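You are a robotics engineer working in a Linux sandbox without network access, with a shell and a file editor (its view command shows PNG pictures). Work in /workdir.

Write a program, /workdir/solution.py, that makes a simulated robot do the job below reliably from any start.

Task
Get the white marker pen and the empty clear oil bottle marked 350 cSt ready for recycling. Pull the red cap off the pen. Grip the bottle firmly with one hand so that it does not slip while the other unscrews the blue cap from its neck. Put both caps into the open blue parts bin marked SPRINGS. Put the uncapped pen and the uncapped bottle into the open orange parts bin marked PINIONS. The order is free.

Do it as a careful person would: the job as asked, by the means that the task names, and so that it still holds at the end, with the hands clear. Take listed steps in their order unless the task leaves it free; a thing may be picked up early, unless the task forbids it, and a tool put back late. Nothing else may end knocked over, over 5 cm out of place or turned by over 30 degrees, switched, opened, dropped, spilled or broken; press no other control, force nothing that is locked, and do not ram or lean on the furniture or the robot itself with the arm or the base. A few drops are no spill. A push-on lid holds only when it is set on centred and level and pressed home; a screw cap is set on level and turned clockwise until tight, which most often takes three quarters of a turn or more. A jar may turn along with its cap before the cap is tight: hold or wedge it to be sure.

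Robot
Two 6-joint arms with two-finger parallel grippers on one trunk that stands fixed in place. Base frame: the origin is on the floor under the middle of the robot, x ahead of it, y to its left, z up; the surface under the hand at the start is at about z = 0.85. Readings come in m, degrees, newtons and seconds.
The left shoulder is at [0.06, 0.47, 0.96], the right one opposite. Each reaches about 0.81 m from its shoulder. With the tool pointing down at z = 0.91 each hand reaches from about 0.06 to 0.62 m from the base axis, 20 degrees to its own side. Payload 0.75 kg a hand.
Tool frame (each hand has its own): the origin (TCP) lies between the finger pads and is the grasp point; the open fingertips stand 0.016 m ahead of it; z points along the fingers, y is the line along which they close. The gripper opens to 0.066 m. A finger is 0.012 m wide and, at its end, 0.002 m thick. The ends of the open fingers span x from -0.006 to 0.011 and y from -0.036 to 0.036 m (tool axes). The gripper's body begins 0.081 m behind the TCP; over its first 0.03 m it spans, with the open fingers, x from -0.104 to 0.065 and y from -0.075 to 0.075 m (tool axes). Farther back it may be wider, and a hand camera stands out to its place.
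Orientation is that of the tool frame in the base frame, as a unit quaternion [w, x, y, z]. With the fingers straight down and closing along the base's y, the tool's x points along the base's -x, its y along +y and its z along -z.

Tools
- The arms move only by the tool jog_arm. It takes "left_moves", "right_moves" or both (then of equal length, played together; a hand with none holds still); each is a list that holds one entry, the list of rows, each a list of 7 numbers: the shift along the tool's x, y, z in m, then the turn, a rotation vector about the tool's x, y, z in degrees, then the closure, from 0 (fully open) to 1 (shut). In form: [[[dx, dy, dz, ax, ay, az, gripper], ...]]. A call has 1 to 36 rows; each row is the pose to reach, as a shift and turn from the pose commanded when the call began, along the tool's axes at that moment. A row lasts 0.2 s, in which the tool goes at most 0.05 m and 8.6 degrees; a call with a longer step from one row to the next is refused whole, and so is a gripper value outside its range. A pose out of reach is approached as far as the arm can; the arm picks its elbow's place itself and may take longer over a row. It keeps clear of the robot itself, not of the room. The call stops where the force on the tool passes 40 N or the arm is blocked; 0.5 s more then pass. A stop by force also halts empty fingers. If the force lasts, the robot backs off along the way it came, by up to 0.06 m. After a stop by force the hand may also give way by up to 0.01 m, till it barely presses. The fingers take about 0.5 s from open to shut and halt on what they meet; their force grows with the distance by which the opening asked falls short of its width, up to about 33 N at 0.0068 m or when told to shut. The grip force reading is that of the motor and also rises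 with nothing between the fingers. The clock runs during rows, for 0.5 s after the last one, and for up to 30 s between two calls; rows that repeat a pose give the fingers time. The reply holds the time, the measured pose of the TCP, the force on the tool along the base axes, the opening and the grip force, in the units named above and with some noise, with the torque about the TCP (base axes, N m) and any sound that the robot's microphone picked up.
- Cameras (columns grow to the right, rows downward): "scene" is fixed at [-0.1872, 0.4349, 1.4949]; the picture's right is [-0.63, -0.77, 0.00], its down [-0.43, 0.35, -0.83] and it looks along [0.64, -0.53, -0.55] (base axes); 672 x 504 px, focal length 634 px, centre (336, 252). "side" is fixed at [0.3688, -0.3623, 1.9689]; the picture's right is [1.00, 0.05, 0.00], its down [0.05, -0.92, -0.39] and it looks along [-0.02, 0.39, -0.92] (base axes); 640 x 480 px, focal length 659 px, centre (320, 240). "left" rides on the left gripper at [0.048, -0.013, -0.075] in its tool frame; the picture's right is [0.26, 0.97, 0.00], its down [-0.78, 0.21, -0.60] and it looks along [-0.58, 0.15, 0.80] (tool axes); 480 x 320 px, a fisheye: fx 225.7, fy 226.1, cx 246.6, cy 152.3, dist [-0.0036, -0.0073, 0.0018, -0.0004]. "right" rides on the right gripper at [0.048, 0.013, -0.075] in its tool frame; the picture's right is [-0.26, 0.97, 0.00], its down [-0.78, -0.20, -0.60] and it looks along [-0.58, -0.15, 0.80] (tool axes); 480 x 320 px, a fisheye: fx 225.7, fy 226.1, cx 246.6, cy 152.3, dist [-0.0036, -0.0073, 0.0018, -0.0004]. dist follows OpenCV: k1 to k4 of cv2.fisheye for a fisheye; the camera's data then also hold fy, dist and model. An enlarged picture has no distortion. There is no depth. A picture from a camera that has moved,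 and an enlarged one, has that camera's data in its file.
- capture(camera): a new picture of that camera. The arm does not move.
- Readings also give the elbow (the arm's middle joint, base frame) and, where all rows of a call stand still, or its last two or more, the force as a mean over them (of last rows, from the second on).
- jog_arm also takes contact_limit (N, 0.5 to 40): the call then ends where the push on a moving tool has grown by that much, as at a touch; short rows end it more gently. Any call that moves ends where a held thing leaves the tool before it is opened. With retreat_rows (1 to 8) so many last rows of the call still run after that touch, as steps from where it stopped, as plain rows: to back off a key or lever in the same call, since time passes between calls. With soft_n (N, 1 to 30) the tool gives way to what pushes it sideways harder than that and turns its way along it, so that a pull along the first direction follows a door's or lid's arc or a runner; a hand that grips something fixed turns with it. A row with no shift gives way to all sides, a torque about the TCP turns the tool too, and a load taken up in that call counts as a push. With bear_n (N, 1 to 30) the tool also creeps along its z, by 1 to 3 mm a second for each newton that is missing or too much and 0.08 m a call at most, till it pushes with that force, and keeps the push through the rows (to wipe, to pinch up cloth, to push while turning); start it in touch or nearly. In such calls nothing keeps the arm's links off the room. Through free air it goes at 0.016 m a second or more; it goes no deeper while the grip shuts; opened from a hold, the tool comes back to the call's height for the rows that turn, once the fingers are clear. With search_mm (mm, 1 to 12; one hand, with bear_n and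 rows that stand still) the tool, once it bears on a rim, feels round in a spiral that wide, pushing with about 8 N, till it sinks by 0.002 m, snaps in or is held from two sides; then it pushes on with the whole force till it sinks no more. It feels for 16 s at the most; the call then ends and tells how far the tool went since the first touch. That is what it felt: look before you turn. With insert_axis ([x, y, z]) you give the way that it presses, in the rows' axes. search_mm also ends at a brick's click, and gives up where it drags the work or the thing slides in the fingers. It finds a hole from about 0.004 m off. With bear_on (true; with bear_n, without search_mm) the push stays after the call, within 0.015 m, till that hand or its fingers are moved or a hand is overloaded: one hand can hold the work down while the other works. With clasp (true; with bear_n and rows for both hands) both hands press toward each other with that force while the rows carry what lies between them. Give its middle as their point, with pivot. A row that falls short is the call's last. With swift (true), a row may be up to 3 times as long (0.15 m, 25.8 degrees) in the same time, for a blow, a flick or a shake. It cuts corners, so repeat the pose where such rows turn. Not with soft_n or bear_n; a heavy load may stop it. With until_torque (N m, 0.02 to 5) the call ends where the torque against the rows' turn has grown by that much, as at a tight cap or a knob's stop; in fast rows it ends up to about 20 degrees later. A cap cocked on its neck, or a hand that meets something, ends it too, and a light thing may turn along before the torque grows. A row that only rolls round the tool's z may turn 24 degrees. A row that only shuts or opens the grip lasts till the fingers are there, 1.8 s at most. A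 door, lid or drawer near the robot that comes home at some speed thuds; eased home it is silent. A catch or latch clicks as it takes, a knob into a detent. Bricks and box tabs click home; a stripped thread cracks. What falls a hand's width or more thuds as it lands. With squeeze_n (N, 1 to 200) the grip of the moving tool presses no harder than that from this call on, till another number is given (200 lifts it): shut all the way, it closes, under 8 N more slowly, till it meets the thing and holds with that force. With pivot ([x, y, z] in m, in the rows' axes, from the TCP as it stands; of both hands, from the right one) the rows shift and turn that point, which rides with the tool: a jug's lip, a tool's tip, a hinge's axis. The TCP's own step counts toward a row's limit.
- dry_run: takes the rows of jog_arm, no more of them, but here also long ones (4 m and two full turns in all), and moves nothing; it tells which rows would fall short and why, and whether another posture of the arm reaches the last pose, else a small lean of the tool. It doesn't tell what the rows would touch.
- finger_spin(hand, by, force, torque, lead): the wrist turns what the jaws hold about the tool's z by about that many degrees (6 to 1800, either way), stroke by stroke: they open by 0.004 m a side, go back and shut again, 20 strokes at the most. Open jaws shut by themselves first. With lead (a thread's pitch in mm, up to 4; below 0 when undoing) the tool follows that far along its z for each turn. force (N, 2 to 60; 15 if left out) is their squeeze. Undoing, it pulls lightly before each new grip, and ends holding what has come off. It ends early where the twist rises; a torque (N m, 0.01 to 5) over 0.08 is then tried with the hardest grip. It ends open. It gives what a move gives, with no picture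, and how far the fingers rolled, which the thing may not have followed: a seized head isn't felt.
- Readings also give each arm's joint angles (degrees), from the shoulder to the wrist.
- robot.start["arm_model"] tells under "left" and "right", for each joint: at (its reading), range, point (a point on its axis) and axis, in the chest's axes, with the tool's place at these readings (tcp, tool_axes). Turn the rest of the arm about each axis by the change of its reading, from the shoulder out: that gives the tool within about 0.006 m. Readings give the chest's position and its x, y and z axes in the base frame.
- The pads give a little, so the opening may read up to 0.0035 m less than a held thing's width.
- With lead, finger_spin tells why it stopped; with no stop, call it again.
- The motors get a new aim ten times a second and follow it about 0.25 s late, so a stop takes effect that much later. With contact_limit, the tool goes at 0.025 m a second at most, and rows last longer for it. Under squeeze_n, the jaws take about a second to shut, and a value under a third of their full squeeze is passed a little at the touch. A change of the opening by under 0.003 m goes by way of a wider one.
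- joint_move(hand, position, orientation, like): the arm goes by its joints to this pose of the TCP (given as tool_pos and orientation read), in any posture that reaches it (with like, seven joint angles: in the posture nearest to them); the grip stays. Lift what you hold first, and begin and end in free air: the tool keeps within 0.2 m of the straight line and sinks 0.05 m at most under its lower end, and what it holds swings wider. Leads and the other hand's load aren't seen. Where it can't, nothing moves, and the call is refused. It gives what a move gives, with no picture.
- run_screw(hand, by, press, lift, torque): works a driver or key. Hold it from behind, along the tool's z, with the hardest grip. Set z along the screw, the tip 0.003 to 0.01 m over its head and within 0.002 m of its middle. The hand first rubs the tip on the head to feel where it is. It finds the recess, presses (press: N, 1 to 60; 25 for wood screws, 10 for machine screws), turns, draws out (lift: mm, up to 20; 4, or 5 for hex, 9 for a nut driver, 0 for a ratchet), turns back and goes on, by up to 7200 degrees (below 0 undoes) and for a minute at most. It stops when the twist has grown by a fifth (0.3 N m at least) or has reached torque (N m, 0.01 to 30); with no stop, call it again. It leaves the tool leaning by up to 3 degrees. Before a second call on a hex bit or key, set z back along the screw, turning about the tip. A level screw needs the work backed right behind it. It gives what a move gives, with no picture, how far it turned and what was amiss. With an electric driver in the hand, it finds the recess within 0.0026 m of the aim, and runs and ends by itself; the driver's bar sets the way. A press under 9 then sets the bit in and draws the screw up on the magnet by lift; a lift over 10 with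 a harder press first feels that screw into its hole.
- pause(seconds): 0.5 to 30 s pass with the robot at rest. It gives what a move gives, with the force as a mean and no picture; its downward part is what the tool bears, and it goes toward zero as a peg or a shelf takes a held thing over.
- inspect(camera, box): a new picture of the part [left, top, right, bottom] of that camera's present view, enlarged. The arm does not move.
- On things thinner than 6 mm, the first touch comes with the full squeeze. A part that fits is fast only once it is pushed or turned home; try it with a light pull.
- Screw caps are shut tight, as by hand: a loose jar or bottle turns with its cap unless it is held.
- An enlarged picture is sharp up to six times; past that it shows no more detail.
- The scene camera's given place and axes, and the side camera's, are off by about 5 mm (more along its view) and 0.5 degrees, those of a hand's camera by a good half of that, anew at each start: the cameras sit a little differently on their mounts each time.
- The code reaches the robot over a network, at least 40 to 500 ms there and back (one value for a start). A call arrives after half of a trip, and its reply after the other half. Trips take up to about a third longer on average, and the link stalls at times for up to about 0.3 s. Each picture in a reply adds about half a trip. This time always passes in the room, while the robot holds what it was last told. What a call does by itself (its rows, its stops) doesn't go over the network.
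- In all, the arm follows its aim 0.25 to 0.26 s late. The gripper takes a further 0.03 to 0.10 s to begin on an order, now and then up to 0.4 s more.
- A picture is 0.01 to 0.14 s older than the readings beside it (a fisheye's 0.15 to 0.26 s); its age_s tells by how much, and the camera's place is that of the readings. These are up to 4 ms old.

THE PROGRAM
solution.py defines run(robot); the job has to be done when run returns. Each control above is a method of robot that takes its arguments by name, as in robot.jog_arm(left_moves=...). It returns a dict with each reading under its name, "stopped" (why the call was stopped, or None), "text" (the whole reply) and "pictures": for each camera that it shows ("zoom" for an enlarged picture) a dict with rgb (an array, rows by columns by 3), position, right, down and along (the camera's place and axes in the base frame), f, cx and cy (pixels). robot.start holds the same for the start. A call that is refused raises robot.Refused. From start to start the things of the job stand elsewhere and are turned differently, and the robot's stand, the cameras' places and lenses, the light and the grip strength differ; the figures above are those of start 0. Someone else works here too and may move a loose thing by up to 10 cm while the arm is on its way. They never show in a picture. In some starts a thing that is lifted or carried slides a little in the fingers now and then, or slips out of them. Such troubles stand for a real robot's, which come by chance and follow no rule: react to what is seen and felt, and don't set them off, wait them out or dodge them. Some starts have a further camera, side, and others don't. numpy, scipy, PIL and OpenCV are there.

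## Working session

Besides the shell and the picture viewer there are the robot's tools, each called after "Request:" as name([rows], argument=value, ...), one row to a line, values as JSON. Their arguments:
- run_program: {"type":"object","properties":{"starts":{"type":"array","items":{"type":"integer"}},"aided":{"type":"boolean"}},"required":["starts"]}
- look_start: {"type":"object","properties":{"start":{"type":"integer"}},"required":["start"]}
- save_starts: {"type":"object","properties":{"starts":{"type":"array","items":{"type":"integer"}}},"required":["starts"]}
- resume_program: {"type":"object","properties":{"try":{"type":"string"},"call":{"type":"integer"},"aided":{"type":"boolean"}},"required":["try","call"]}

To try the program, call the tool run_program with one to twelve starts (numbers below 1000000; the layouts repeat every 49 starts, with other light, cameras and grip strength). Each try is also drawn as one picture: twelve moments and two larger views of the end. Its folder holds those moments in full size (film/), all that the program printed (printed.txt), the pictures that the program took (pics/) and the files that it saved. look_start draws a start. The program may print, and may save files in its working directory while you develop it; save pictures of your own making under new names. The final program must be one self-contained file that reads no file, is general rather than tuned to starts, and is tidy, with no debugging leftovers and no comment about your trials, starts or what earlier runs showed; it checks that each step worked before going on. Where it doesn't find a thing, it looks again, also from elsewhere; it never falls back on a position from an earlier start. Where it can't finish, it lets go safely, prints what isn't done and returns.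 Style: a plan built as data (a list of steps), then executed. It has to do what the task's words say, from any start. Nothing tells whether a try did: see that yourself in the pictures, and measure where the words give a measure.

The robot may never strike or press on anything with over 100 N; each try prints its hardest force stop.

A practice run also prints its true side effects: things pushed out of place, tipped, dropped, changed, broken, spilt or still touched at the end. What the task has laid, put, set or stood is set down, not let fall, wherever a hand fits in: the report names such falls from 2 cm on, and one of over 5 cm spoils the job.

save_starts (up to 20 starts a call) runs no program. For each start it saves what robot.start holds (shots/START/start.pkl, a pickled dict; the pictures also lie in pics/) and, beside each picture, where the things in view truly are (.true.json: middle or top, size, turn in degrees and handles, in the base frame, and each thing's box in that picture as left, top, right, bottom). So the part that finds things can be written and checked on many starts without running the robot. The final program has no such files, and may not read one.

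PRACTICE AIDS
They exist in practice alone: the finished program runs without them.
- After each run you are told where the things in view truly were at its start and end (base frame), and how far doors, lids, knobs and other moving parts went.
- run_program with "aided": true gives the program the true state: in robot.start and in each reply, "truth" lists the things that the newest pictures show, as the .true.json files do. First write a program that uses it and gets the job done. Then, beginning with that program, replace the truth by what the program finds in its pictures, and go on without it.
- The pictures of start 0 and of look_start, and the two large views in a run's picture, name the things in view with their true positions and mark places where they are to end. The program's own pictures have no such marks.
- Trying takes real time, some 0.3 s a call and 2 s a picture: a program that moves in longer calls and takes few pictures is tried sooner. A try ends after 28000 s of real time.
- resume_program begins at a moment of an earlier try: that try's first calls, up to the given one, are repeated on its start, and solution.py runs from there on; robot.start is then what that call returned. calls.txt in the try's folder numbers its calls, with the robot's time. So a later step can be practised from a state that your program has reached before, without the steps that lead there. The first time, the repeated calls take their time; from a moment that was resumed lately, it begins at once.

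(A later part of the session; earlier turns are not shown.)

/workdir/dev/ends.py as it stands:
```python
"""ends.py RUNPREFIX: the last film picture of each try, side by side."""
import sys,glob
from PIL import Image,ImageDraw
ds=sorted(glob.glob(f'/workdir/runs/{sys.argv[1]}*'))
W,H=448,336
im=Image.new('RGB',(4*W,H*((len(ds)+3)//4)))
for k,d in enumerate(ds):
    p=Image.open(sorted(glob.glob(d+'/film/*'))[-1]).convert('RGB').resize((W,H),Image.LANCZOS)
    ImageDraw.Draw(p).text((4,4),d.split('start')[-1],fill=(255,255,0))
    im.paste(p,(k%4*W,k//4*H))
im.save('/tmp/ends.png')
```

View /tmp/ends.png

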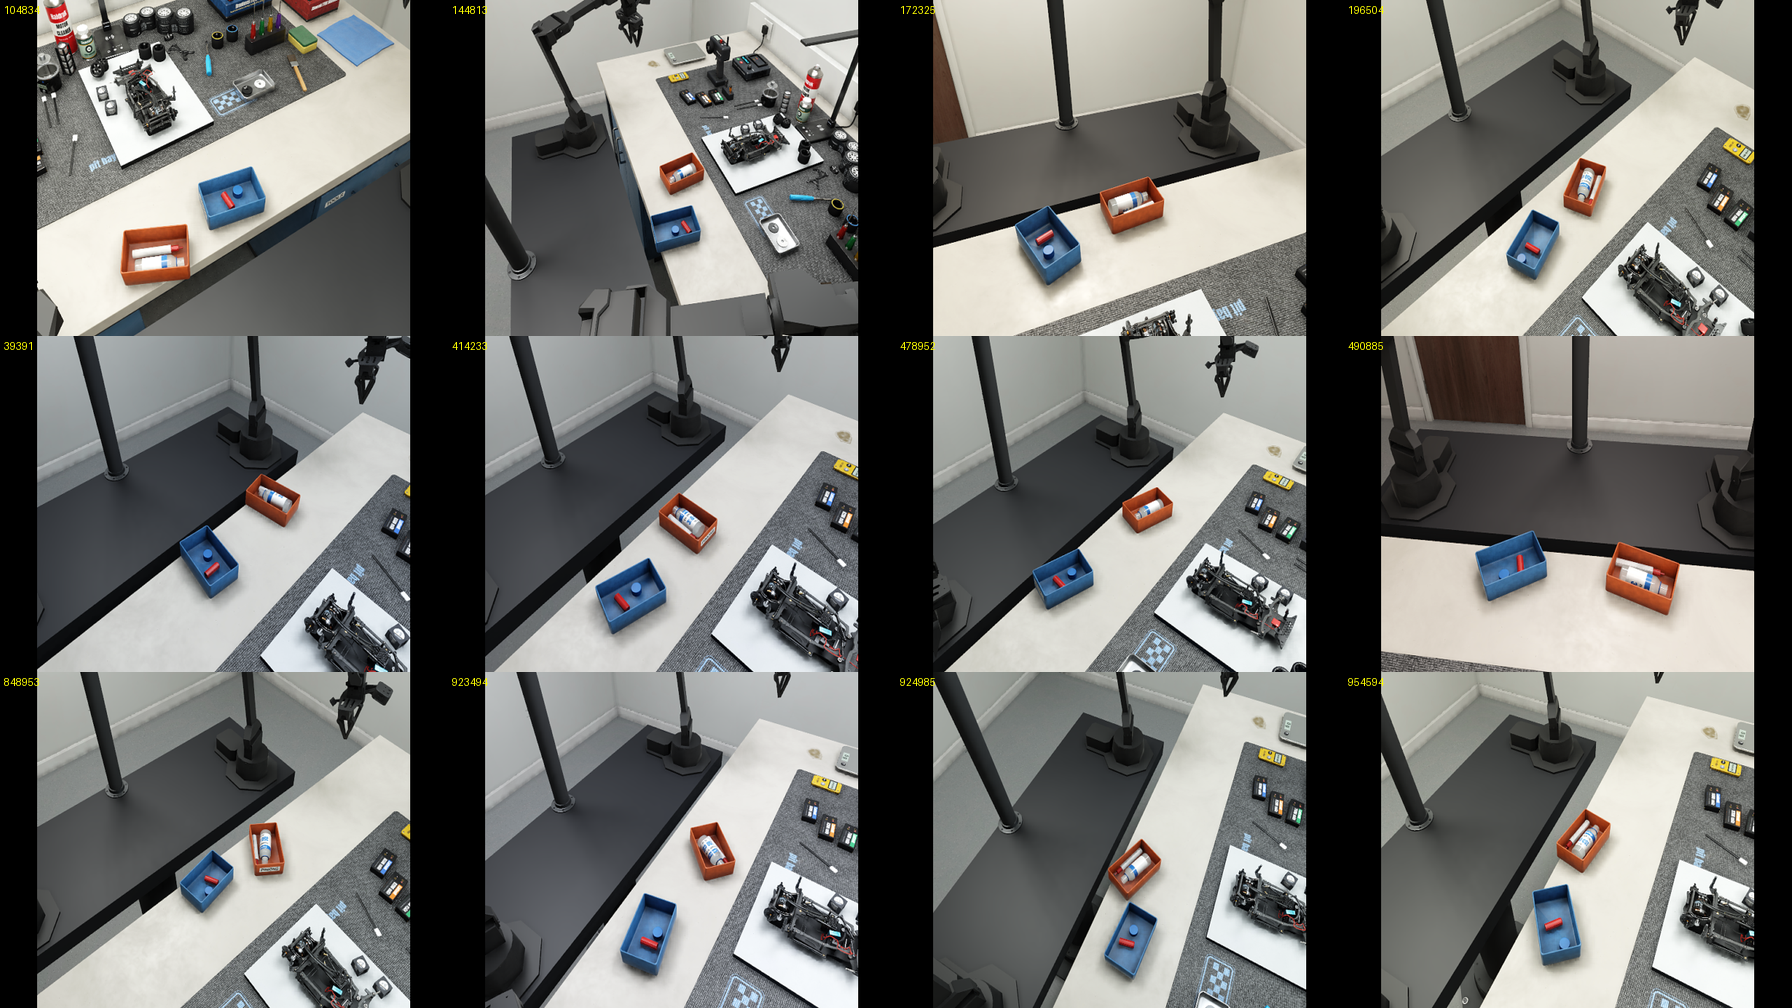

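View /workdir/runs/031_start172325/film.png

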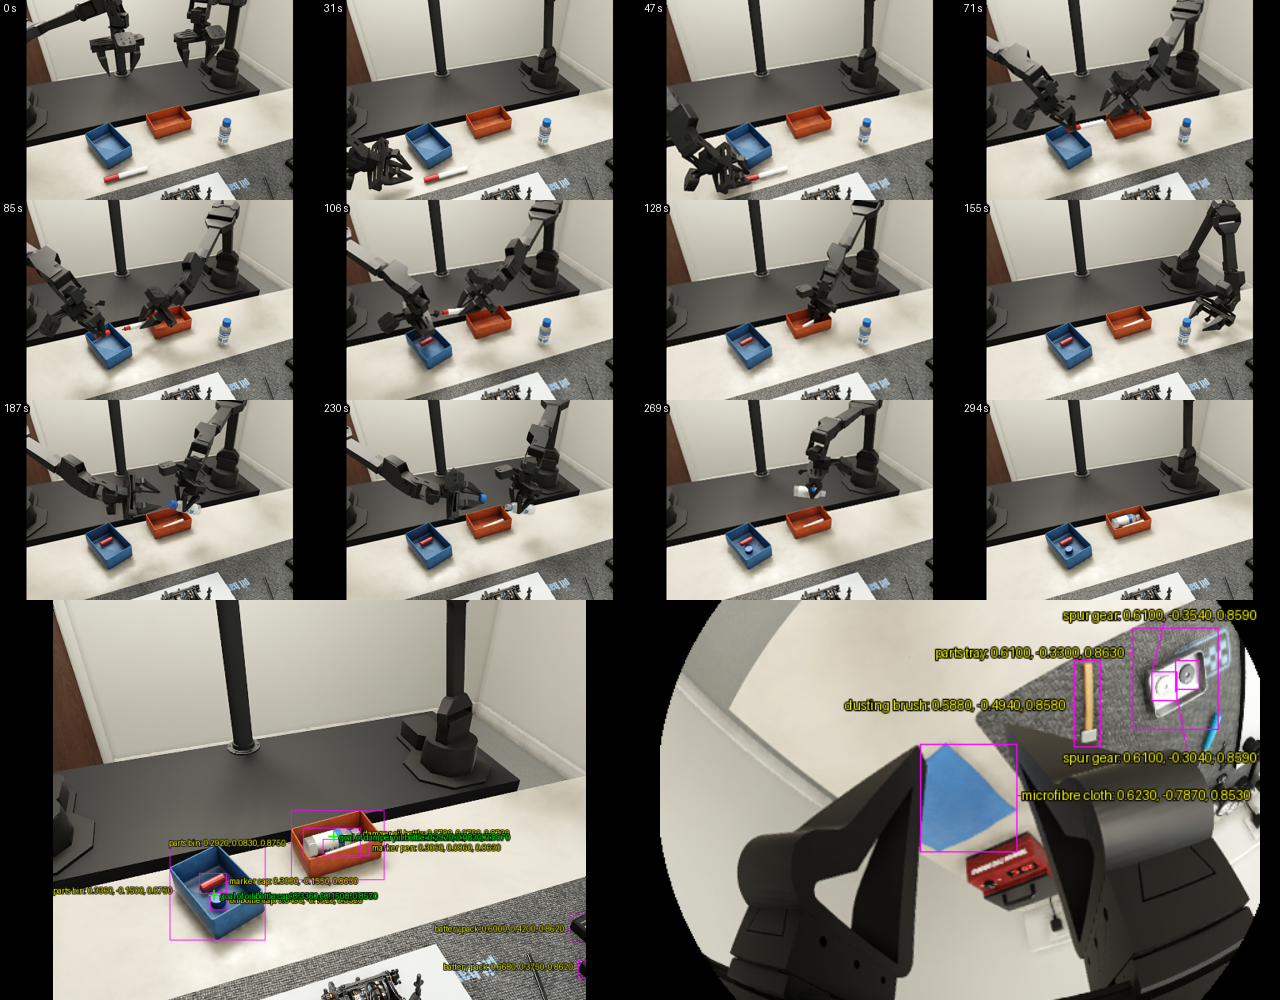

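Request:
run_program(starts=[979423,208186,713415,641802,767068,901270,382845,628332,627720,654238,279897,459248], aided=false)

```text
start 979423: the program ran to its end; ended at 258 s after 149 calls; force stops 0; side effects: none; picture: runs/032_start979423/film.png
truly, at the start (base frame, m): marker pen middle [0.46, -0.059, 0.858], turned 0.0 degrees; marker cap middle [0.46, -0.112, 0.859], turned 0.0 degrees; parts bin middle [0.321, -0.097, 0.875], turned -22.0 degrees; parts bin middle [0.347, 0.135, 0.875], turned -99.0 degrees; damper oil bottle middle [0.468, 0.313, 0.905], turned 122.0 degrees; oil bottle cap middle [0.468, 0.313, 0.955], turned 122.0 degrees; rear axle middle [0.599, 0.042, 0.904], turned to 0.0 degrees (shut 0.0, open 360.0); wheel hub middle [0.599, 0.004, 0.904], turned to 0.0 degrees (shut 0.0, open 360.0); pinion gear middle [0.621, 0.017, 0.907], turned to -0.0 degrees (shut 0.0, open 360.0); plus battery plug middle [0.672, 0.085, 0.913], turned -69.0 degrees; cleaning swab middle [0.665, 0.302, 0.855], turned -22.0 degrees; battery pack middle [0.6, 0.47, 0.862], turned -83.0 degrees; plus battery lead middle [0.703, 0.078, 0.914]; minus battery lead middle [0.701, 0.069, 0.903]; model car chassis middle [0.723, 0.05, 0.918], turned -90.0 degrees; car stand middle [0.69, 0.056, 0.877], turned -90.0 degrees
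truly, at the end (base frame, m): marker pen middle [0.351, 0.161, 0.863], turned 82.0 degrees; marker cap middle [0.318, -0.103, 0.863], turned -124.0 degrees; parts bin middle [0.322, -0.097, 0.875], turned -22.0 degrees; parts bin middle [0.347, 0.135, 0.875], turned -99.0 degrees; damper oil bottle middle [0.353, 0.128, 0.872], turned -98.0 degrees; oil bottle cap middle [0.352, -0.084, 0.862], turned 50.0 degrees; battery pack middle [0.6, 0.47, 0.862], turned -83.0 degrees; pocket lap timer middle [0.62, 0.64, 0.859], turned -90.0 degrees; dusting brush middle [0.588, -0.444, 0.858], turned -20.0 degrees; microfibre cloth middle [0.623, -0.737, 0.853], its own corners [[0.513, -0.644, 0.853], [0.528, -0.841, 0.853], [0.726, -0.826, 0.856], [0.711, -0.63, 0.853]], 100% lying open; sponge middle [0.7, -0.55, 0.869]; battery pack middle [0.668, 0.425, 0.862], turned -86.0 degrees; kitchen scale tare button middle [0.654, 0.785, 0.869], slid to -0.0 (shut 0.0, open 0.002); spur gear middle [0.61, -0.304, 0.859], turned -90.0 degrees
truly, parts that move: rear axle turns from 0 (shut) to 360 (open) degrees: 0 at the start, 0 to 0 on the way, 0 at the end; wheel hub turns from 0 (shut) to 360 (open) degrees: 0 at the start, 0 to 0 on the way, 0 at the end; pinion gear turns from 0 (shut) to 360 (open) degrees: -0 at the start, -0 to -0 on the way, -0 at the end; transmitter steering wheel turns from 0 (shut) to 35 (open) degrees: 0 at the start, 0 to 0 on the way, 0 at the end; transmitter power switch slides from 0 (shut) to 10 (open) mm: 0 at the start, 0 to 0 on the way, 0 at the end; kitchen scale tare button slides from 0 (shut) to 2 (open) mm: -0 at the start, -0 to -0 on the way, -0 at the end
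Done: both caps are in the blue bin, the pen and the bottle in the orange bin.

start 208186: the program ran to its end; ended at 228 s after 149 calls; force stops 0; side effects: none; picture: runs/032_start208186/film.png
truly, at the start (base frame, m): marker pen middle [0.46, -0.059, 0.858], turned 0.0 degrees; marker cap middle [0.46, -0.112, 0.859], turned 0.0 degrees; parts bin middle [0.305, -0.075, 0.875], turned -109.0 degrees; parts bin middle [0.288, 0.167, 0.875], turned 172.0 degrees; damper oil bottle middle [0.413, 0.337, 0.905], turned 153.0 degrees; oil bottle cap middle [0.413, 0.337, 0.955], turned 153.0 degrees; wheel hub middle [0.599, 0.004, 0.904], turned to 0.0 degrees (shut 0.0, open 360.0); rear axle middle [0.599, 0.042, 0.904], turned to 0.0 degrees (shut 0.0, open 360.0); pinion gear middle [0.621, 0.017, 0.907], turned to -0.0 degrees (shut 0.0, open 360.0); battery pack middle [0.6, 0.47, 0.862], turned -83.0 degrees; cleaning swab middle [0.665, 0.302, 0.855], turned -22.0 degrees; battery pack middle [0.668, 0.425, 0.862], turned -86.0 degrees
truly, at the end (base frame, m): marker pen middle [0.318, 0.168, 0.863], turned 170.0 degrees; marker cap middle [0.321, -0.09, 0.863], turned -169.0 degrees; parts bin middle [0.305, -0.075, 0.875], turned -109.0 degrees; parts bin middle [0.286, 0.167, 0.875], turned 172.0 degrees; damper oil bottle middle [0.281, 0.17, 0.873], turned 174.0 degrees; oil bottle cap middle [0.283, -0.074, 0.862], turned 14.0 degrees; battery pack middle [0.6, 0.47, 0.862], turned -83.0 degrees; pocket lap timer middle [0.62, 0.64, 0.859], turned -90.0 degrees; dusting brush middle [0.588, -0.444, 0.858], turned -20.0 degrees; microfibre cloth middle [0.623, -0.737, 0.853], its own corners [[0.513, -0.644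, 0.853], [0.528, -0.841, 0.853], [0.726, -0.826, 0.856], [0.711, -0.63, 0.853]], 100% lying open; battery pack middle [0.668, 0.425, 0.862], turned -86.0 degrees; spur gear middle [0.61, -0.304, 0.859], turned -90.0 degrees
truly, parts that move: wheel hub turns from 0 (shut) to 360 (open) degrees: 0 at the start, 0 to 0 on the way, 0 at the end; rear axle turns from 0 (shut) to 360 (open) degrees: 0 at the start, 0 to 0 on the way, 0 at the end; pinion gear turns from 0 (shut) to 360 (open) degrees: -0 at the start, -0 to -0 on the way, -0 at the end; transmitter steering wheel turns from 0 (shut) to 35 (open) degrees: 0 at the start, 0 to 0 on the way, 0 at the end; transmitter power switch slides from 0 (shut) to 10 (open) mm: 0 at the start, 0 to 0 on the way, 0 at the end; tie rod turns from -15 (shut) to 15 (open) degrees: 0 at the start, 0 to 0 on the way, 0 at the end
Done: both caps are in the blue bin, the pen and the bottle in the orange bin.

start 713415: the program ran to its end; ended at 294 s after 152 calls; force stops 0; side effects: none; picture: runs/032_start713415/film.png
truly, at the start (base frame, m): marker pen middle [0.46, -0.109, 0.858], turned 0.0 degrees; marker cap middle [0.46, -0.162, 0.859], turned 0.0 degrees; parts bin middle [0.348, -0.192, 0.875], turned -119.0 degrees; parts bin middle [0.298, 0.116, 0.875], turned 135.0 degrees; damper oil bottle middle [0.431, 0.272, 0.905], turned -50.0 degrees; oil bottle cap middle [0.431, 0.272, 0.955], turned -50.0 degrees; wheel hub middle [0.599, -0.046, 0.904], turned to 0.0 degrees (shut 0.0, open 360.0); rear axle middle [0.599, -0.008, 0.904], turned to 0.0 degrees (shut 0.0, open 360.0); pinion gear middle [0.621, -0.033, 0.907], turned to -0.0 degrees (shut 0.0, open 360.0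)
truly, at the end (base frame, m): marker pen middle [0.324, 0.099, 0.863], turned 132.0 degrees; marker cap middle [0.357, -0.197, 0.863], turned 164.0 degrees; parts bin middle [0.347, -0.193, 0.875], turned -120.0 degrees; parts bin middle [0.298, 0.116, 0.875], turned 135.0 degrees; damper oil bottle middle [0.306, 0.118, 0.872], turned -44.0 degrees; oil bottle cap middle [0.324, -0.183, 0.862], turned -5.0 degrees; lap timer reset key middle [0.608, 0.577, 0.866], slid to -0.0 (shut 0.0, open 0.001); lap timer start key middle [0.608, 0.603, 0.866], slid to -0.0 (shut 0.0, open 0.001); dusting brush middle [0.588, -0.494, 0.858], turned -20.0 degrees; pocket lap timer middle [0.62, 0.59, 0.859], turned -90.0 degrees; battery pack middle [0.6, 0.42, 0.862], turned -83.0 degrees; sponge middle [0.7, -0.6, 0.869]; transmitter steering wheel middle [0.767, 0.53, 1.005], turned to 0.0 degrees (shut 0.0, open 35.0); microfibre cloth middle [0.623, -0.787, 0.853], its own corners [[0.513, -0.694, 0.853], [0.528, -0.89, 0.853], [0.726, -0.876, 0.856], [0.711, -0.68, 0.853]], 100% lying open; spur gear middle [0.61, -0.354, 0.859], turned -90.0 degrees; parts tray middle [0.61, -0.33, 0.863], turned -90.0 degrees
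truly, parts that move: wheel hub turns from 0 (shut) to 360 (open) degrees: 0 at the start, 0 to 0 on the way, 0 at the end; rear axle turns from 0 (shut) to 360 (open) degrees: 0 at the start, 0 to 0 on the way, 0 at the end; pinion gear turns from 0 (shut) to 360 (open) degrees: -0 at the start, -0 to -0 on the way, -0 at the end; lap timer reset key slides from 0 (shut) to 1 (open) mm: -0 at the start, -0 to -0 on the way, -0 at the end; lap timer start key slides from 0 (shut) to 1 (open) mm: -0 at the start, -0 to -0 on the way, -0 at the end; transmitter steering wheel turns from 0 (shut) to 35 (open) degrees: 0 at the start, 0 to 0 on the way, 0 at the end; transmitter power switch slides from 0 (shut) to 10 (open) mm: 0 at the start, 0 to 0 on the way, 0 at the end
Done: both caps are in the blue bin, the pen and the bottle in the orange bin.

start 641802: the program ran to its end; ended at 234 s after 151 calls; force stops 0; side effects: none; picture: runs/032_start641802/film.png
truly, at the start (base frame, m): marker pen middle [0.51, -0.059, 0.858], turned 0.0 degrees; marker cap middle [0.51, -0.112, 0.859], turned 0.0 degrees; parts bin middle [0.332, -0.145, 0.875], turned 18.0 degrees; parts bin middle [0.425, 0.115, 0.875], turned 121.0 degrees; damper oil bottle middle [0.479, 0.254, 0.905], turned -52.0 degrees; oil bottle cap middle [0.479, 0.254, 0.955], turned -52.0 degrees; wheel hub middle [0.649, 0.004, 0.904], turned to 0.0 degrees (shut 0.0, open 360.0); rear axle middle [0.649, 0.042, 0.904], turned to 0.0 degrees (shut 0.0, open 360.0); pinion gear middle [0.671, 0.017, 0.907], turned to -0.0 degrees (shut 0.0, open 360.0)
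truly, at the end (base frame, m): marker pen middle [0.435, 0.087, 0.863], turned 119.0 degrees; marker cap middle [0.32, -0.121, 0.863], turned 100.0 degrees; parts bin middle [0.332, -0.145, 0.875], turned 18.0 degrees; parts bin middle [0.423, 0.118, 0.875], turned 121.0 degrees; damper oil bottle middle [0.418, 0.123, 0.873], turned 116.0 degrees; oil bottle cap middle [0.323, -0.167, 0.862], turned -112.0 degrees; lap timer reset key middle [0.658, 0.627, 0.866], slid to -0.0 (shut 0.0, open 0.001); lap timer start key middle [0.658, 0.653, 0.866], slid to -0.0 (shut 0.0, open 0.001); dusting brush middle [0.638, -0.444, 0.858], turned -20.0 degrees; battery pack middle [0.65, 0.47, 0.862], turned -83.0 degrees; pocket lap timer middle [0.67, 0.64, 0.859], turned -90.0 degrees; microfibre cloth middle [0.673, -0.737, 0.853], its own corners [[0.563, -0.644, 0.853], [0.578, -0.841, 0.853], [0.776, -0.827, 0.856], [0.761, -0.63, 0.853]], 100% lying open
truly, parts that move: wheel hub turns from 0 (shut) to 360 (open) degrees: 0 at the start, 0 to 0 on the way, 0 at the end; rear axle turns from 0 (shut) to 360 (open) degrees: 0 at the start, 0 to 0 on the way, 0 at the end; pinion gear turns from 0 (shut) to 360 (open) degrees: -0 at the start, -0 to -0 on the way, -0 at the end; lap timer reset key slides from 0 (shut) to 1 (open) mm: -0 at the start, -0 to -0 on the way, -0 at the end; lap timer start key slides from 0 (shut) to 1 (open) mm: -0 at the start, -0 to -0 on the way, -0 at the end; transmitter steering wheel turns from 0 (shut) to 35 (open) degrees: 0 at the start, 0 to 0 on the way, 0 at the end
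Done: both caps are in the blue bin, the pen and the bottle in the orange bin.

start 767068: the program ran to its end; ended at 207 s after 147 calls; force stops 0; side effects: none; picture: runs/032_start767068/film.png
truly, at the start (base frame, m): marker pen middle [0.46, -0.009, 0.858], turned 0.0 degrees; marker cap middle [0.46, -0.062, 0.859], turned 0.0 degrees; parts bin middle [0.338, -0.026, 0.875], turned -155.0 degrees; parts bin middle [0.277, 0.214, 0.875], turned -16.0 degrees; damper oil bottle middle [0.415, 0.243, 0.905], turned 155.0 degrees; oil bottle cap middle [0.415, 0.243, 0.955], turned 155.0 degrees; wheel hub middle [0.599, 0.054, 0.904], turned to 0.0 degrees (shut 0.0, open 360.0); rear axle middle [0.599, 0.092, 0.904], turned to 0.0 degrees (shut 0.0, open 360.0); pinion gear middle [0.621, 0.067, 0.907], turned to -0.0 degrees (shut 0.0, open 360.0); plus battery plug middle [0.672, 0.135, 0.913], turned -69.0 degrees; spur gear middle [0.61, -0.204, 0.859], turned -90.0 degrees; plus battery lead middle [0.703, 0.128, 0.914]; cleaning swab middle [0.665, 0.352, 0.855], turned -22.0 degrees; parts tray middle [0.61, -0.23, 0.863], turned -90.0 degrees; minus battery lead middle [0.701, 0.119, 0.903]
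truly, at the end (base frame, m): marker pen middle [0.242, 0.223, 0.862], turned 163.0 degrees; marker cap middle [0.328, 0.017, 0.863], turned 89.0 degrees; parts bin middle [0.34, -0.03, 0.875], turned -156.0 degrees; parts bin middle [0.277, 0.214, 0.875], turned -17.0 degrees; damper oil bottle middle [0.279, 0.216, 0.873], turned 169.0 degrees; oil bottle cap middle [0.342, -0.039, 0.862], turned 75.0 degrees; microfibre cloth middle [0.623, -0.687, 0.853], its own corners [[0.513, -0.594, 0.853], [0.528, -0.791, 0.853], [0.726, -0.776, 0.856], [0.711, -0.58, 0.853]], 100% lying open; dusting brush middle [0.588, -0.394, 0.858], turned -20.0 degrees; sponge middle [0.7, -0.5, 0.869]
truly, parts that move: wheel hub turns from 0 (shut) to 360 (open) degrees: 0 at the start, 0 to 0 on the way, 0 at the end; rear axle turns from 0 (shut) to 360 (open) degrees: 0 at the start, 0 to 0 on the way, 0 at the end; pinion gear turns from 0 (shut) to 360 (open) degrees: -0 at the start, -0 to -0 on the way, -0 at the end
Done: both caps are in the blue bin, the pen and the bottle in the orange bin.

start 901270: the program ran to its end; ended at 226 s after 150 calls; force stops 0; side effects: none; picture: runs/032_start901270/film.png
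truly, at the start (base frame, m): marker pen middle [0.46, -0.109, 0.858], turned 0.0 degrees; marker cap middle [0.46, -0.162, 0.859], turned 0.0 degrees; parts bin middle [0.299, -0.181, 0.875], turned -150.0 degrees; parts bin middle [0.434, 0.128, 0.877], turned -57.0 degrees; damper oil bottle middle [0.392, 0.264, 0.905], turned 153.0 degrees; oil bottle cap middle [0.392, 0.264, 0.955], turned 153.0 degrees; wheel hub middle [0.599, -0.046, 0.904], turned to 0.0 degrees (shut 0.0, open 360.0); rear axle middle [0.599, -0.008, 0.904], turned to 0.0 degrees (shut 0.0, open 360.0); pinion gear middle [0.621, -0.033, 0.907], turned to -0.0 degrees (shut 0.0, open 360.0); cleaning swab middle [0.665, 0.252, 0.855], turned -22.0 degrees; battery pack middle [0.6, 0.42, 0.862], turned -83.0 degrees; plus battery lead middle [0.703, 0.028, 0.914]
truly, at the end (base frame, m): marker pen middle [0.418, 0.153, 0.864], turned -54.0 degrees; marker cap middle [0.302, -0.192, 0.863], turned 136.0 degrees; parts bin middle [0.3, -0.182, 0.875], turned -150.0 degrees; parts bin middle [0.436, 0.125, 0.877], turned -55.0 degrees; damper oil bottle middle [0.428, 0.127, 0.874], turned 125.0 degrees; oil bottle cap middle [0.269, -0.158, 0.862], turned 110.0 degrees; dusting brush middle [0.588, -0.494, 0.858], turned -20.0 degrees; battery pack middle [0.6, 0.42, 0.862], turned -83.0 degrees; sponge middle [0.7, -0.6, 0.869]; microfibre cloth middle [0.623, -0.787, 0.853], its own corners [[0.513, -0.694, 0.853], [0.528, -0.891, 0.853], [0.725, -0.876, 0.856], [0.711, -0.68, 0.853]], 100% lying open; spur gear middle [0.61, -0.354, 0.859], turned -90.0 degrees; parts tray middle [0.61, -0.33, 0.863], turned -90.0 degrees; battery pack middle [0.668, 0.375, 0.862], turned -86.0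 degrees
truly, parts that move: wheel hub turns from 0 (shut) to 360 (open) degrees: 0 at the start, 0 to 0 on the way, 0 at the end; rear axle turns from 0 (shut) to 360 (open) degrees: 0 at the start, 0 to 0 on the way, 0 at the end; pinion gear turns from 0 (shut) to 360 (open) degrees: -0 at the start, -0 to -0 on the way, -0 at the end; transmitter power switch slides from 0 (shut) to 10 (open) mm: 0 at the start, 0 to 0 on the way, 0 at the end
Done: both caps are in the blue bin, the pen and the bottle in the orange bin.

start 382845: the program ran to its end; ended at 256 s after 149 calls; force stops 0; side effects: none; picture: runs/032_start382845/film.png
truly, at the start (base frame, m): marker pen middle [0.46, -0.059, 0.858], turned 0.0 degrees; marker cap middle [0.46, -0.112, 0.859], turned 0.0 degrees; parts bin middle [0.345, -0.05, 0.875], turned -82.0 degrees; parts bin middle [0.304, 0.266, 0.875], turned -99.0 degrees; damper oil bottle middle [0.353, 0.142, 0.905], turned -170.0 degrees; oil bottle cap middle [0.353, 0.142, 0.955], turned -170.0 degrees; wheel hub middle [0.599, 0.004, 0.904], turned to 0.0 degrees (shut 0.0, open 360.0); rear axle middle [0.599, 0.042, 0.904], turned to 0.0 degrees (shut 0.0, open 360.0); pinion gear middle [0.621, 0.017, 0.907], turned to -0.0 degrees (shut 0.0, open 360.0); spur gear middle [0.61, -0.254, 0.859], turned -90.0 degrees
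truly, at the end (base frame, m): marker pen middle [0.311, 0.288, 0.863], turned -101.0 degrees; marker cap middle [0.387, -0.047, 0.863], turned -153.0 degrees; parts bin middle [0.349, -0.049, 0.875], turned -82.0 degrees; parts bin middle [0.304, 0.268, 0.875], turned -99.0 degrees; damper oil bottle middle [0.295, 0.265, 0.872], turned -103.0 degrees; oil bottle cap middle [0.322, -0.039, 0.862], turned -89.0 degrees; dusting brush middle [0.588, -0.444, 0.858], turned -20.0 degrees; microfibre cloth middle [0.623, -0.737, 0.853], its own corners [[0.513, -0.644, 0.853], [0.528, -0.841, 0.853], [0.726, -0.826, 0.856], [0.711, -0.63, 0.853]], 100% lying open; spur gear middle [0.61, -0.304, 0.859], turned -90.0 degrees
truly, parts that move: wheel hub turns from 0 (shut) to 360 (open) degrees: 0 at the start, 0 to 0 on the way, 0 at the end; rear axle turns from 0 (shut) to 360 (open) degrees: 0 at the start, 0 to 0 on the way, 0 at the end; pinion gear turns from 0 (shut) to 360 (open) degrees: -0 at the start, -0 to -0 on the way, -0 at the end; transmitter steering wheel turns from 0 (shut) to 35 (open) degrees: 0 at the start, 0 to 0 on the way, 0 at the end; transmitter power switch slides from 0 (shut) to 10 (open) mm: 0 at the start, 0 to 0 on the way, 0 at the end; tie rod turns from -15 (shut) to 15 (open) degrees: 0 at the start, 0 to 0 on the way, 0 at the end
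Done: both caps are in the blue bin, the pen and the bottle in the orange bin.

start 628332: the program ran to its end; ended at 202 s after 147 calls; force stops 0; side effects: none; picture: runs/032_start628332/film.png
truly, at the start (base frame, m): marker pen middle [0.51, -0.059, 0.858], turned 0.0 degrees; marker cap middle [0.51, -0.112, 0.859], turned 0.0 degrees; parts bin middle [0.349, -0.176, 0.875], turned -72.0 degrees; parts bin middle [0.399, 0.105, 0.875], turned -34.0 degrees; damper oil bottle middle [0.386, 0.246, 0.905], turned 147.0 degrees; oil bottle cap middle [0.386, 0.246, 0.955], turned 147.0 degrees; microfibre cloth middle [0.673, -0.737, 0.853], its own corners [[0.563, -0.644, 0.853], [0.578, -0.84, 0.853], [0.776, -0.826, 0.856], [0.761, -0.63, 0.853]], 100% lying open; rear axle middle [0.649, 0.042, 0.904], turned to 0.0 degrees (shut 0.0, open 360.0); dusting brush middle [0.638, -0.444, 0.858], turned -20.0 degrees; wheel hub middle [0.649, 0.004, 0.904], turned to 0.0 degrees (shut 0.0, open 360.0); battery pack middle [0.65, 0.47, 0.862], turned -83.0 degrees; pinion gear middle [0.671, 0.017, 0.907], turned to -0.0 degrees (shut 0.0, open 360.0)
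truly, at the end (base frame, m): marker pen middle [0.374, 0.128, 0.862], turned -38.0 degrees; marker cap middle [0.327, -0.177, 0.863], turned 20.0 degrees; parts bin middle [0.349, -0.176, 0.875], turned -72.0 degrees; parts bin middle [0.4, 0.105, 0.875], turned -35.0 degrees; damper oil bottle middle [0.401, 0.108, 0.873], turned 131.0 degrees; oil bottle cap middle [0.379, -0.173, 0.862], turned -7.0 degrees; lap timer reset key middle [0.658, 0.627, 0.866], slid to -0.0 (shut 0.0, open 0.001); lap timer start key middle [0.658, 0.653, 0.866], slid to -0.0 (shut 0.0, open 0.001); battery pack middle [0.65, 0.47, 0.862], turned -83.0 degrees; pocket lap timer middle [0.67, 0.64, 0.859], turned -90.0 degrees; dusting brush middle [0.638, -0.444, 0.858], turned -20.0 degrees; microfibre cloth middle [0.673, -0.737, 0.853], its own corners [[0.563, -0.644, 0.853], [0.578, -0.84, 0.853], [0.776, -0.826, 0.856], [0.761, -0.63, 0.853]], 100% lying open; battery pack middle [0.718, 0.425, 0.862], turned -86.0 degrees
truly, parts that move: rear axle turns from 0 (shut) to 360 (open) degrees: 0 at the start, 0 to 0 on the way, 0 at the end; wheel hub turns from 0 (shut) to 360 (open) degrees: 0 at the start, 0 to 0 on the way, 0 at the end; pinion gear turns from 0 (shut) to 360 (open) degrees: -0 at the start, -0 to -0 on the way, -0 at the end; lap timer reset key slides from 0 (shut) to 1 (open) mm: -0 at the start, -0 to -0 on the way, -0 at the end; lap timer start key slides from 0 (shut) to 1 (open) mm: -0 at the start, -0 to -0 on the way, -0 at the end
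Done: both caps are in the blue bin, the pen and the bottle in the orange bin.

start 627720: the program ran to its end; ended at 196 s after 147 calls; force stops 0; side effects: none; picture: runs/032_start627720/film.png
truly, at the start (base frame, m): marker pen middle [0.46, -0.059, 0.858], turned 0.0 degrees; marker cap middle [0.46, -0.112, 0.859], turned 0.0 degrees; parts bin middle [0.339, -0.183, 0.875], turned 94.0 degrees; parts bin middle [0.356, 0.163, 0.875], turned 15.0 degrees; damper oil bottle middle [0.474, 0.102, 0.905], turned -135.0 degrees; oil bottle cap middle [0.474, 0.102, 0.955], turned -135.0 degrees; wheel hub middle [0.599, 0.004, 0.904], turned to 0.0 degrees (shut 0.0, open 360.0); rear axle middle [0.599, 0.042, 0.904], turned to 0.0 degrees (shut 0.0, open 360.0); pinion gear middle [0.621, 0.017, 0.907], turned to -0.0 degrees (shut 0.0, open 360.0); spur gear middle [0.61, -0.254, 0.859], turned -90.0 degrees
truly, at the end (base frame, m): marker pen middle [0.333, 0.153, 0.862], turned -168.0 degrees; marker cap middle [0.343, -0.182, 0.863], turned 3.0 degrees; parts bin middle [0.336, -0.184, 0.875], turned 94.0 degrees; parts bin middle [0.356, 0.163, 0.875], turned 15.0 degrees; damper oil bottle middle [0.358, 0.158, 0.872], turned -168.0 degrees; oil bottle cap middle [0.302, -0.198, 0.862], turned -84.0 degrees; battery pack middle [0.6, 0.47, 0.862], turned -83.0 degrees; dusting brush middle [0.588, -0.444, 0.858], turned -20.0 degrees; microfibre cloth middle [0.623, -0.737, 0.853], its own corners [[0.513, -0.644, 0.853], [0.528, -0.841, 0.853], [0.726, -0.826, 0.856], [0.711, -0.63, 0.853]], 100% lying open; sponge middle [0.7, -0.55, 0.869]; spur gear middle [0.61, -0.304, 0.859], turned -90.0 degrees
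truly, parts that move: wheel hub turns from 0 (shut) to 360 (open) degrees: 0 at the start, 0 to 0 on the way, 0 at the end; rear axle turns from 0 (shut) to 360 (open) degrees: 0 at the start, 0 to 0 on the way, 0 at the end; pinion gear turns from 0 (shut) to 360 (open) degrees: -0 at the start, -0 to -0 on the way, -0 at the end; car power switch slides from 0 (shut) to 4 (open) mm: 0 at the start, 0 to 0 on the way, 0 at the end
Done: both caps are in the blue bin, the pen and the bottle in the orange bin.

start 654238: the program ran to its end; ended at 226 s after 151 calls; force stops 0; side effects: none; picture: runs/032_start654238/film.png
truly, at the start (base frame, m): marker pen middle [0.46, -0.059, 0.858], turned 0.0 degrees; marker cap middle [0.46, -0.112, 0.859], turned 0.0 degrees; parts bin middle [0.343, -0.134, 0.875], turned -84.0 degrees; parts bin middle [0.343, 0.234, 0.875], turned 149.0 degrees; damper oil bottle middle [0.47, 0.076, 0.905], turned -173.0 degrees; oil bottle cap middle [0.47, 0.076, 0.955], turned -173.0 degrees; rear axle middle [0.599, 0.042, 0.904], turned to 0.0 degrees (shut 0.0, open 360.0); wheel hub middle [0.599, 0.004, 0.904], turned to 0.0 degrees (shut 0.0, open 360.0); spur gear middle [0.61, -0.254, 0.859], turned -90.0 degrees; parts tray middle [0.61, -0.28, 0.863], turned -90.0 degrees
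truly, at the end (base frame, m): marker pen middle [0.361, 0.216, 0.862], turned 144.0 degrees; marker cap middle [0.33, -0.125, 0.863], turned 2.0 degrees; parts bin middle [0.34, -0.135, 0.875], turned -84.0 degrees; parts bin middle [0.343, 0.233, 0.875], turned 149.0 degrees; damper oil bottle middle [0.339, 0.231, 0.873], turned 144.0 degrees; oil bottle cap middle [0.379, -0.14, 0.862], turned 118.0 degrees; pocket lap timer middle [0.62, 0.64, 0.859], turned -90.0 degrees; battery pack middle [0.6, 0.47, 0.862], turned -83.0 degrees; dusting brush middle [0.588, -0.444, 0.858], turned -20.0 degrees; microfibre cloth middle [0.623, -0.737, 0.853], its own corners [[0.513, -0.644, 0.853], [0.528, -0.84, 0.853], [0.726, -0.826, 0.856], [0.711, -0.63, 0.853]], 100% lying open; spur gear middle [0.61, -0.304, 0.859], turned -90.0 degrees
truly, parts that move: rear axle turns from 0 (shut) to 360 (open) degrees: 0 at the start, 0 to 0 on the way, 0 at the end; wheel hub turns from 0 (shut) to 360 (open) degrees: 0 at the start, 0 to 0 on the way, 0 at the end; tie rod turns from -15 (shut) to 15 (open) degrees: 0 at the start, 0 to 0 on the way, 0 at the end; tie rod turns from -15 (shut) to 15 (open) degrees: 0 at the start, 0 to 0 on the way, 0 at the end; tie rod turns from -15 (shut) to 15 (open) degrees: -0 at the start, -0 to -0 on the way, -0 at the end; pinion gear turns from 0 (shut) to 360 (open) degrees: -0 at the start, -0 to -0 on the way, -0 at the end
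Done: both caps are in the blue bin, the pen and the bottle in the orange bin.

start 279897: the program ran to its end; ended at 222 s after 154 calls; force stops 0; side effects: none; picture: runs/032_start279897/film.png
truly, at the start (base frame, m): marker pen middle [0.46, -0.009, 0.858], turned 0.0 degrees; marker cap middle [0.46, -0.062, 0.859], turned 0.0 degrees; parts bin middle [0.345, 0.078, 0.875], turned 152.0 degrees; parts bin middle [0.322, 0.281, 0.875], turned 75.0 degrees; damper oil bottle middle [0.46, 0.305, 0.905], turned -123.0 degrees; oil bottle cap middle [0.46, 0.305, 0.955], turned -123.0 degrees; battery pack middle [0.6, 0.52, 0.862], turned -83.0 degrees; dusting brush middle [0.588, -0.394, 0.858], turned -20.0 degrees
truly, at the end (base frame, m): marker pen middle [0.324, 0.306, 0.863], turned 84.0 degrees; marker cap middle [0.347, 0.078, 0.862], turned -86.0 degrees; parts bin middle [0.344, 0.076, 0.875], turned 152.0 degrees; parts bin middle [0.323, 0.289, 0.875], turned 76.0 degrees; damper oil bottle middle [0.331, 0.278, 0.872], turned -98.0 degrees; oil bottle cap middle [0.326, 0.052, 0.862], turned 143.0 degrees; battery pack middle [0.6, 0.52, 0.862], turned -83.0 degrees; microfibre cloth middle [0.623, -0.687, 0.853], its own corners [[0.513, -0.594, 0.853], [0.528, -0.79, 0.853], [0.726, -0.776, 0.856], [0.711, -0.58, 0.853]], 100% lying open; dusting brush middle [0.588, -0.394, 0.858], turned -20.0 degrees; battery pack middle [0.668, 0.475, 0.862], turned -86.0 degrees; sponge middle [0.7, -0.5, 0.869]; kitchen scale tare button middle [0.654, 0.835, 0.869], slid to -0.0 (shut 0.0, open 0.002)
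truly, parts that move: transmitter steering wheel turns from 0 (shut) to 35 (open) degrees: 0 at the start, 0 to 0 on the way, 0 at the end; transmitter power switch slides from 0 (shut) to 10 (open) mm: 0 at the start, 0 to 0 on the way, 0 at the end; wheel hub turns from 0 (shut) to 360 (open) degrees: 0 at the start, 0 to 0 on the way, 0 at the end; pinion gear turns from 0 (shut) to 360 (open) degrees: -0 at the start, -0 to -0 on the way, -0 at the end; rear axle turns from 0 (shut) to 360 (open) degrees: 0 at the start, 0 to 0 on the way, 0 at the end; lap timer reset key slides from 0 (shut) to 1 (open) mm: -0 at the start, -0 to -0 on the way, -0 at the end; kitchen scale tare button slides from 0 (shut) to 2 (open) mm: -0 at the start, -0 to -0 on the way, -0 at the end
Done: both caps are in the blue bin, the pen and the bottle in the orange bin.

start 459248: the program ran to its end; ended at 248 s after 151 calls; force stops 0; side effects: none; picture: runs/032_start459248/film.png
truly, at the start (base frame, m): marker pen middle [0.51, -0.059, 0.858], turned 0.0 degrees; marker cap middle [0.51, -0.112, 0.859], turned 0.0 degrees; parts bin middle [0.417, -0.093, 0.875], turned 10.0 degrees; parts bin middle [0.446, 0.102, 0.875], turned -115.0 degrees; damper oil bottle middle [0.506, 0.286, 0.905], turned -162.0 degrees; oil bottle cap middle [0.506, 0.286, 0.955], turned -162.0 degrees; wheel hub middle [0.649, 0.004, 0.904], turned to 0.0 degrees (shut 0.0, open 360.0); rear axle middle [0.649, 0.042, 0.904], turned to 0.0 degrees (shut 0.0, open 360.0); pinion gear middle [0.671, 0.017, 0.907], turned to -0.0 degrees (shut 0.0, open 360.0); battery pack middle [0.65, 0.47, 0.862], turned -83.0 degrees
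truly, at the end (base frame, m): marker pen middle [0.443, 0.086, 0.862], turned 67.0 degrees; marker cap middle [0.407, -0.088, 0.863], turned 105.0 degrees; parts bin middle [0.415, -0.092, 0.875], turned 8.0 degrees; parts bin middle [0.446, 0.101, 0.875], turned -115.0 degrees; damper oil bottle middle [0.45, 0.114, 0.873], turned 67.0 degrees; oil bottle cap middle [0.422, -0.121, 0.862], turned 112.0 degrees; lap timer reset key middle [0.658, 0.627, 0.866], slid to -0.0 (shut 0.0, open 0.001); lap timer start key middle [0.658, 0.653, 0.866], slid to -0.0 (shut 0.0, open 0.001); battery pack middle [0.65, 0.47, 0.862], turned -83.0 degrees; dusting brush middle [0.638, -0.444, 0.858], turned -20.0 degrees; pocket lap timer middle [0.67, 0.64, 0.859], turned -90.0 degrees; microfibre cloth middle [0.673, -0.737, 0.853], its own corners [[0.563, -0.644, 0.853], [0.578, -0.84, 0.853], [0.776, -0.826, 0.856], [0.761, -0.63, 0.853]], 100% lying open
truly, parts that move: wheel hub turns from 0 (shut) to 360 (open) degrees: 0 at the start, 0 to 0 on the way, 0 at the end; rear axle turns from 0 (shut) to 360 (open) degrees: 0 at the start, 0 to 0 on the way, 0 at the end; pinion gear turns from 0 (shut) to 360 (open) degrees: -0 at the start, -0 to -0 on the way, -0 at the end; lap timer reset key slides from 0 (shut) to 1 (open) mm: -0 at the start, -0 to -0 on the way, -0 at the end; lap timer start key slides from 0 (shut) to 1 (open) mm: -0 at the start, -0 to -0 on the way, -0 at the end
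Done: both caps are in the blue bin, the pen and the bottle in the orange bin.
```

```bash
cd /workdir && python3 dev/ends.py 032 && cat > dev/inbin.py <<'E'
import numpy as np
def check(D):
    """start: blue bin (x,y,turn), orange bin, red cap, blue cap, pen, bottle: true end positions."""
    for s,(b,o,*ts) in D.items():
        ok=[]
        for t,k in zip(ts,(b,b,o,o)):
            a=np.radians(k[2]); d=np.array(t[:2])-k[:2]
            l=np.array([d@[np.cos(a),np.sin(a)],d@[-np.sin(a),np.cos(a)]])
            ok.append(bool(abs(l[0])<.043 and abs(l[1])<.0705 and t[2]<.88))
        print(s,all(ok),end='; ')
E
python3 - <<'E'
import sys; sys.path.insert(0,'/workdir/dev')
from inbin import check
check({979423:((.322,-.097,-22),(.347,.135,-99),(.318,-.103,.863),(.352,-.084,.862),(.351,.161,.863),(.353,.128,.872)),
208186:((.305,-.075,-109),(.286,.167,172),(.321,-.09,.863),(.283,-.074,.862),(.318,.168,.863),(.281,.17,.873)),
713415:((.347,-.193,-120),(.298,.116,135),(.357,-.197,.863),(.324,-.183,.862),(.324,.099,.863),(.306,.118,.872)),
641802:((.332,-.145,18),(.423,.118,121),(.32,-.121,.863),(.323,-.167,.862),(.435,.087,.863),(.418,.123,.873)),
767068:((.34,-.03,-156),(.277,.214,-17),(.328,.017,.863),(.342,-.039,.862),(.242,.223,.862),(.279,.216,.873)),
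901270:((.3,-.182,-150),(.436,.125,-55),(.302,-.192,.863),(.269,-.158,.862),(.418,.153,.864),(.428,.127,.874)),
382845:((.349,-.049,-82),(.304,.268,-99),(.387,-.047,.863),(.322,-.039,.862),(.311,.288,.863),(.295,.265,.872)),
628332:((.349,-.176,-72),(.4,.105,-35),(.327,-.177,.863),(.379,-.173,.862),(.374,.128,.862),(.401,.108,.873)),
627720:((.336,-.184,94),(.356,.163,15),(.343,-.182,.863),(.302,-.198,.862),(.333,.153,.862),(.358,.158,.872)),
654238:((.34,-.135,-84),(.343,.233,149),(.33,-.125,.863),(.379,-.14,.862),(.361,.216,.862),(.339,.231,.873)),
279897:((.344,.076,152),(.323,.289,76),(.347,.078,.862),(.326,.052,.862),(.324,.306,.863),(.331,.278,.872)),
459248:((.415,-.092,8),(.446,.101,-115),(.407,-.088,.863),(.422,-.121,.862),(.443,.086,.862),(.45,.114,.873))})
E
```

```text
979423 True; 208186 True; 713415 True; 641802 True; 767068 True; 901270 True; 382845 True; 628332 True; 627720 True; 654238 True; 279897 True; 459248 True; 
```

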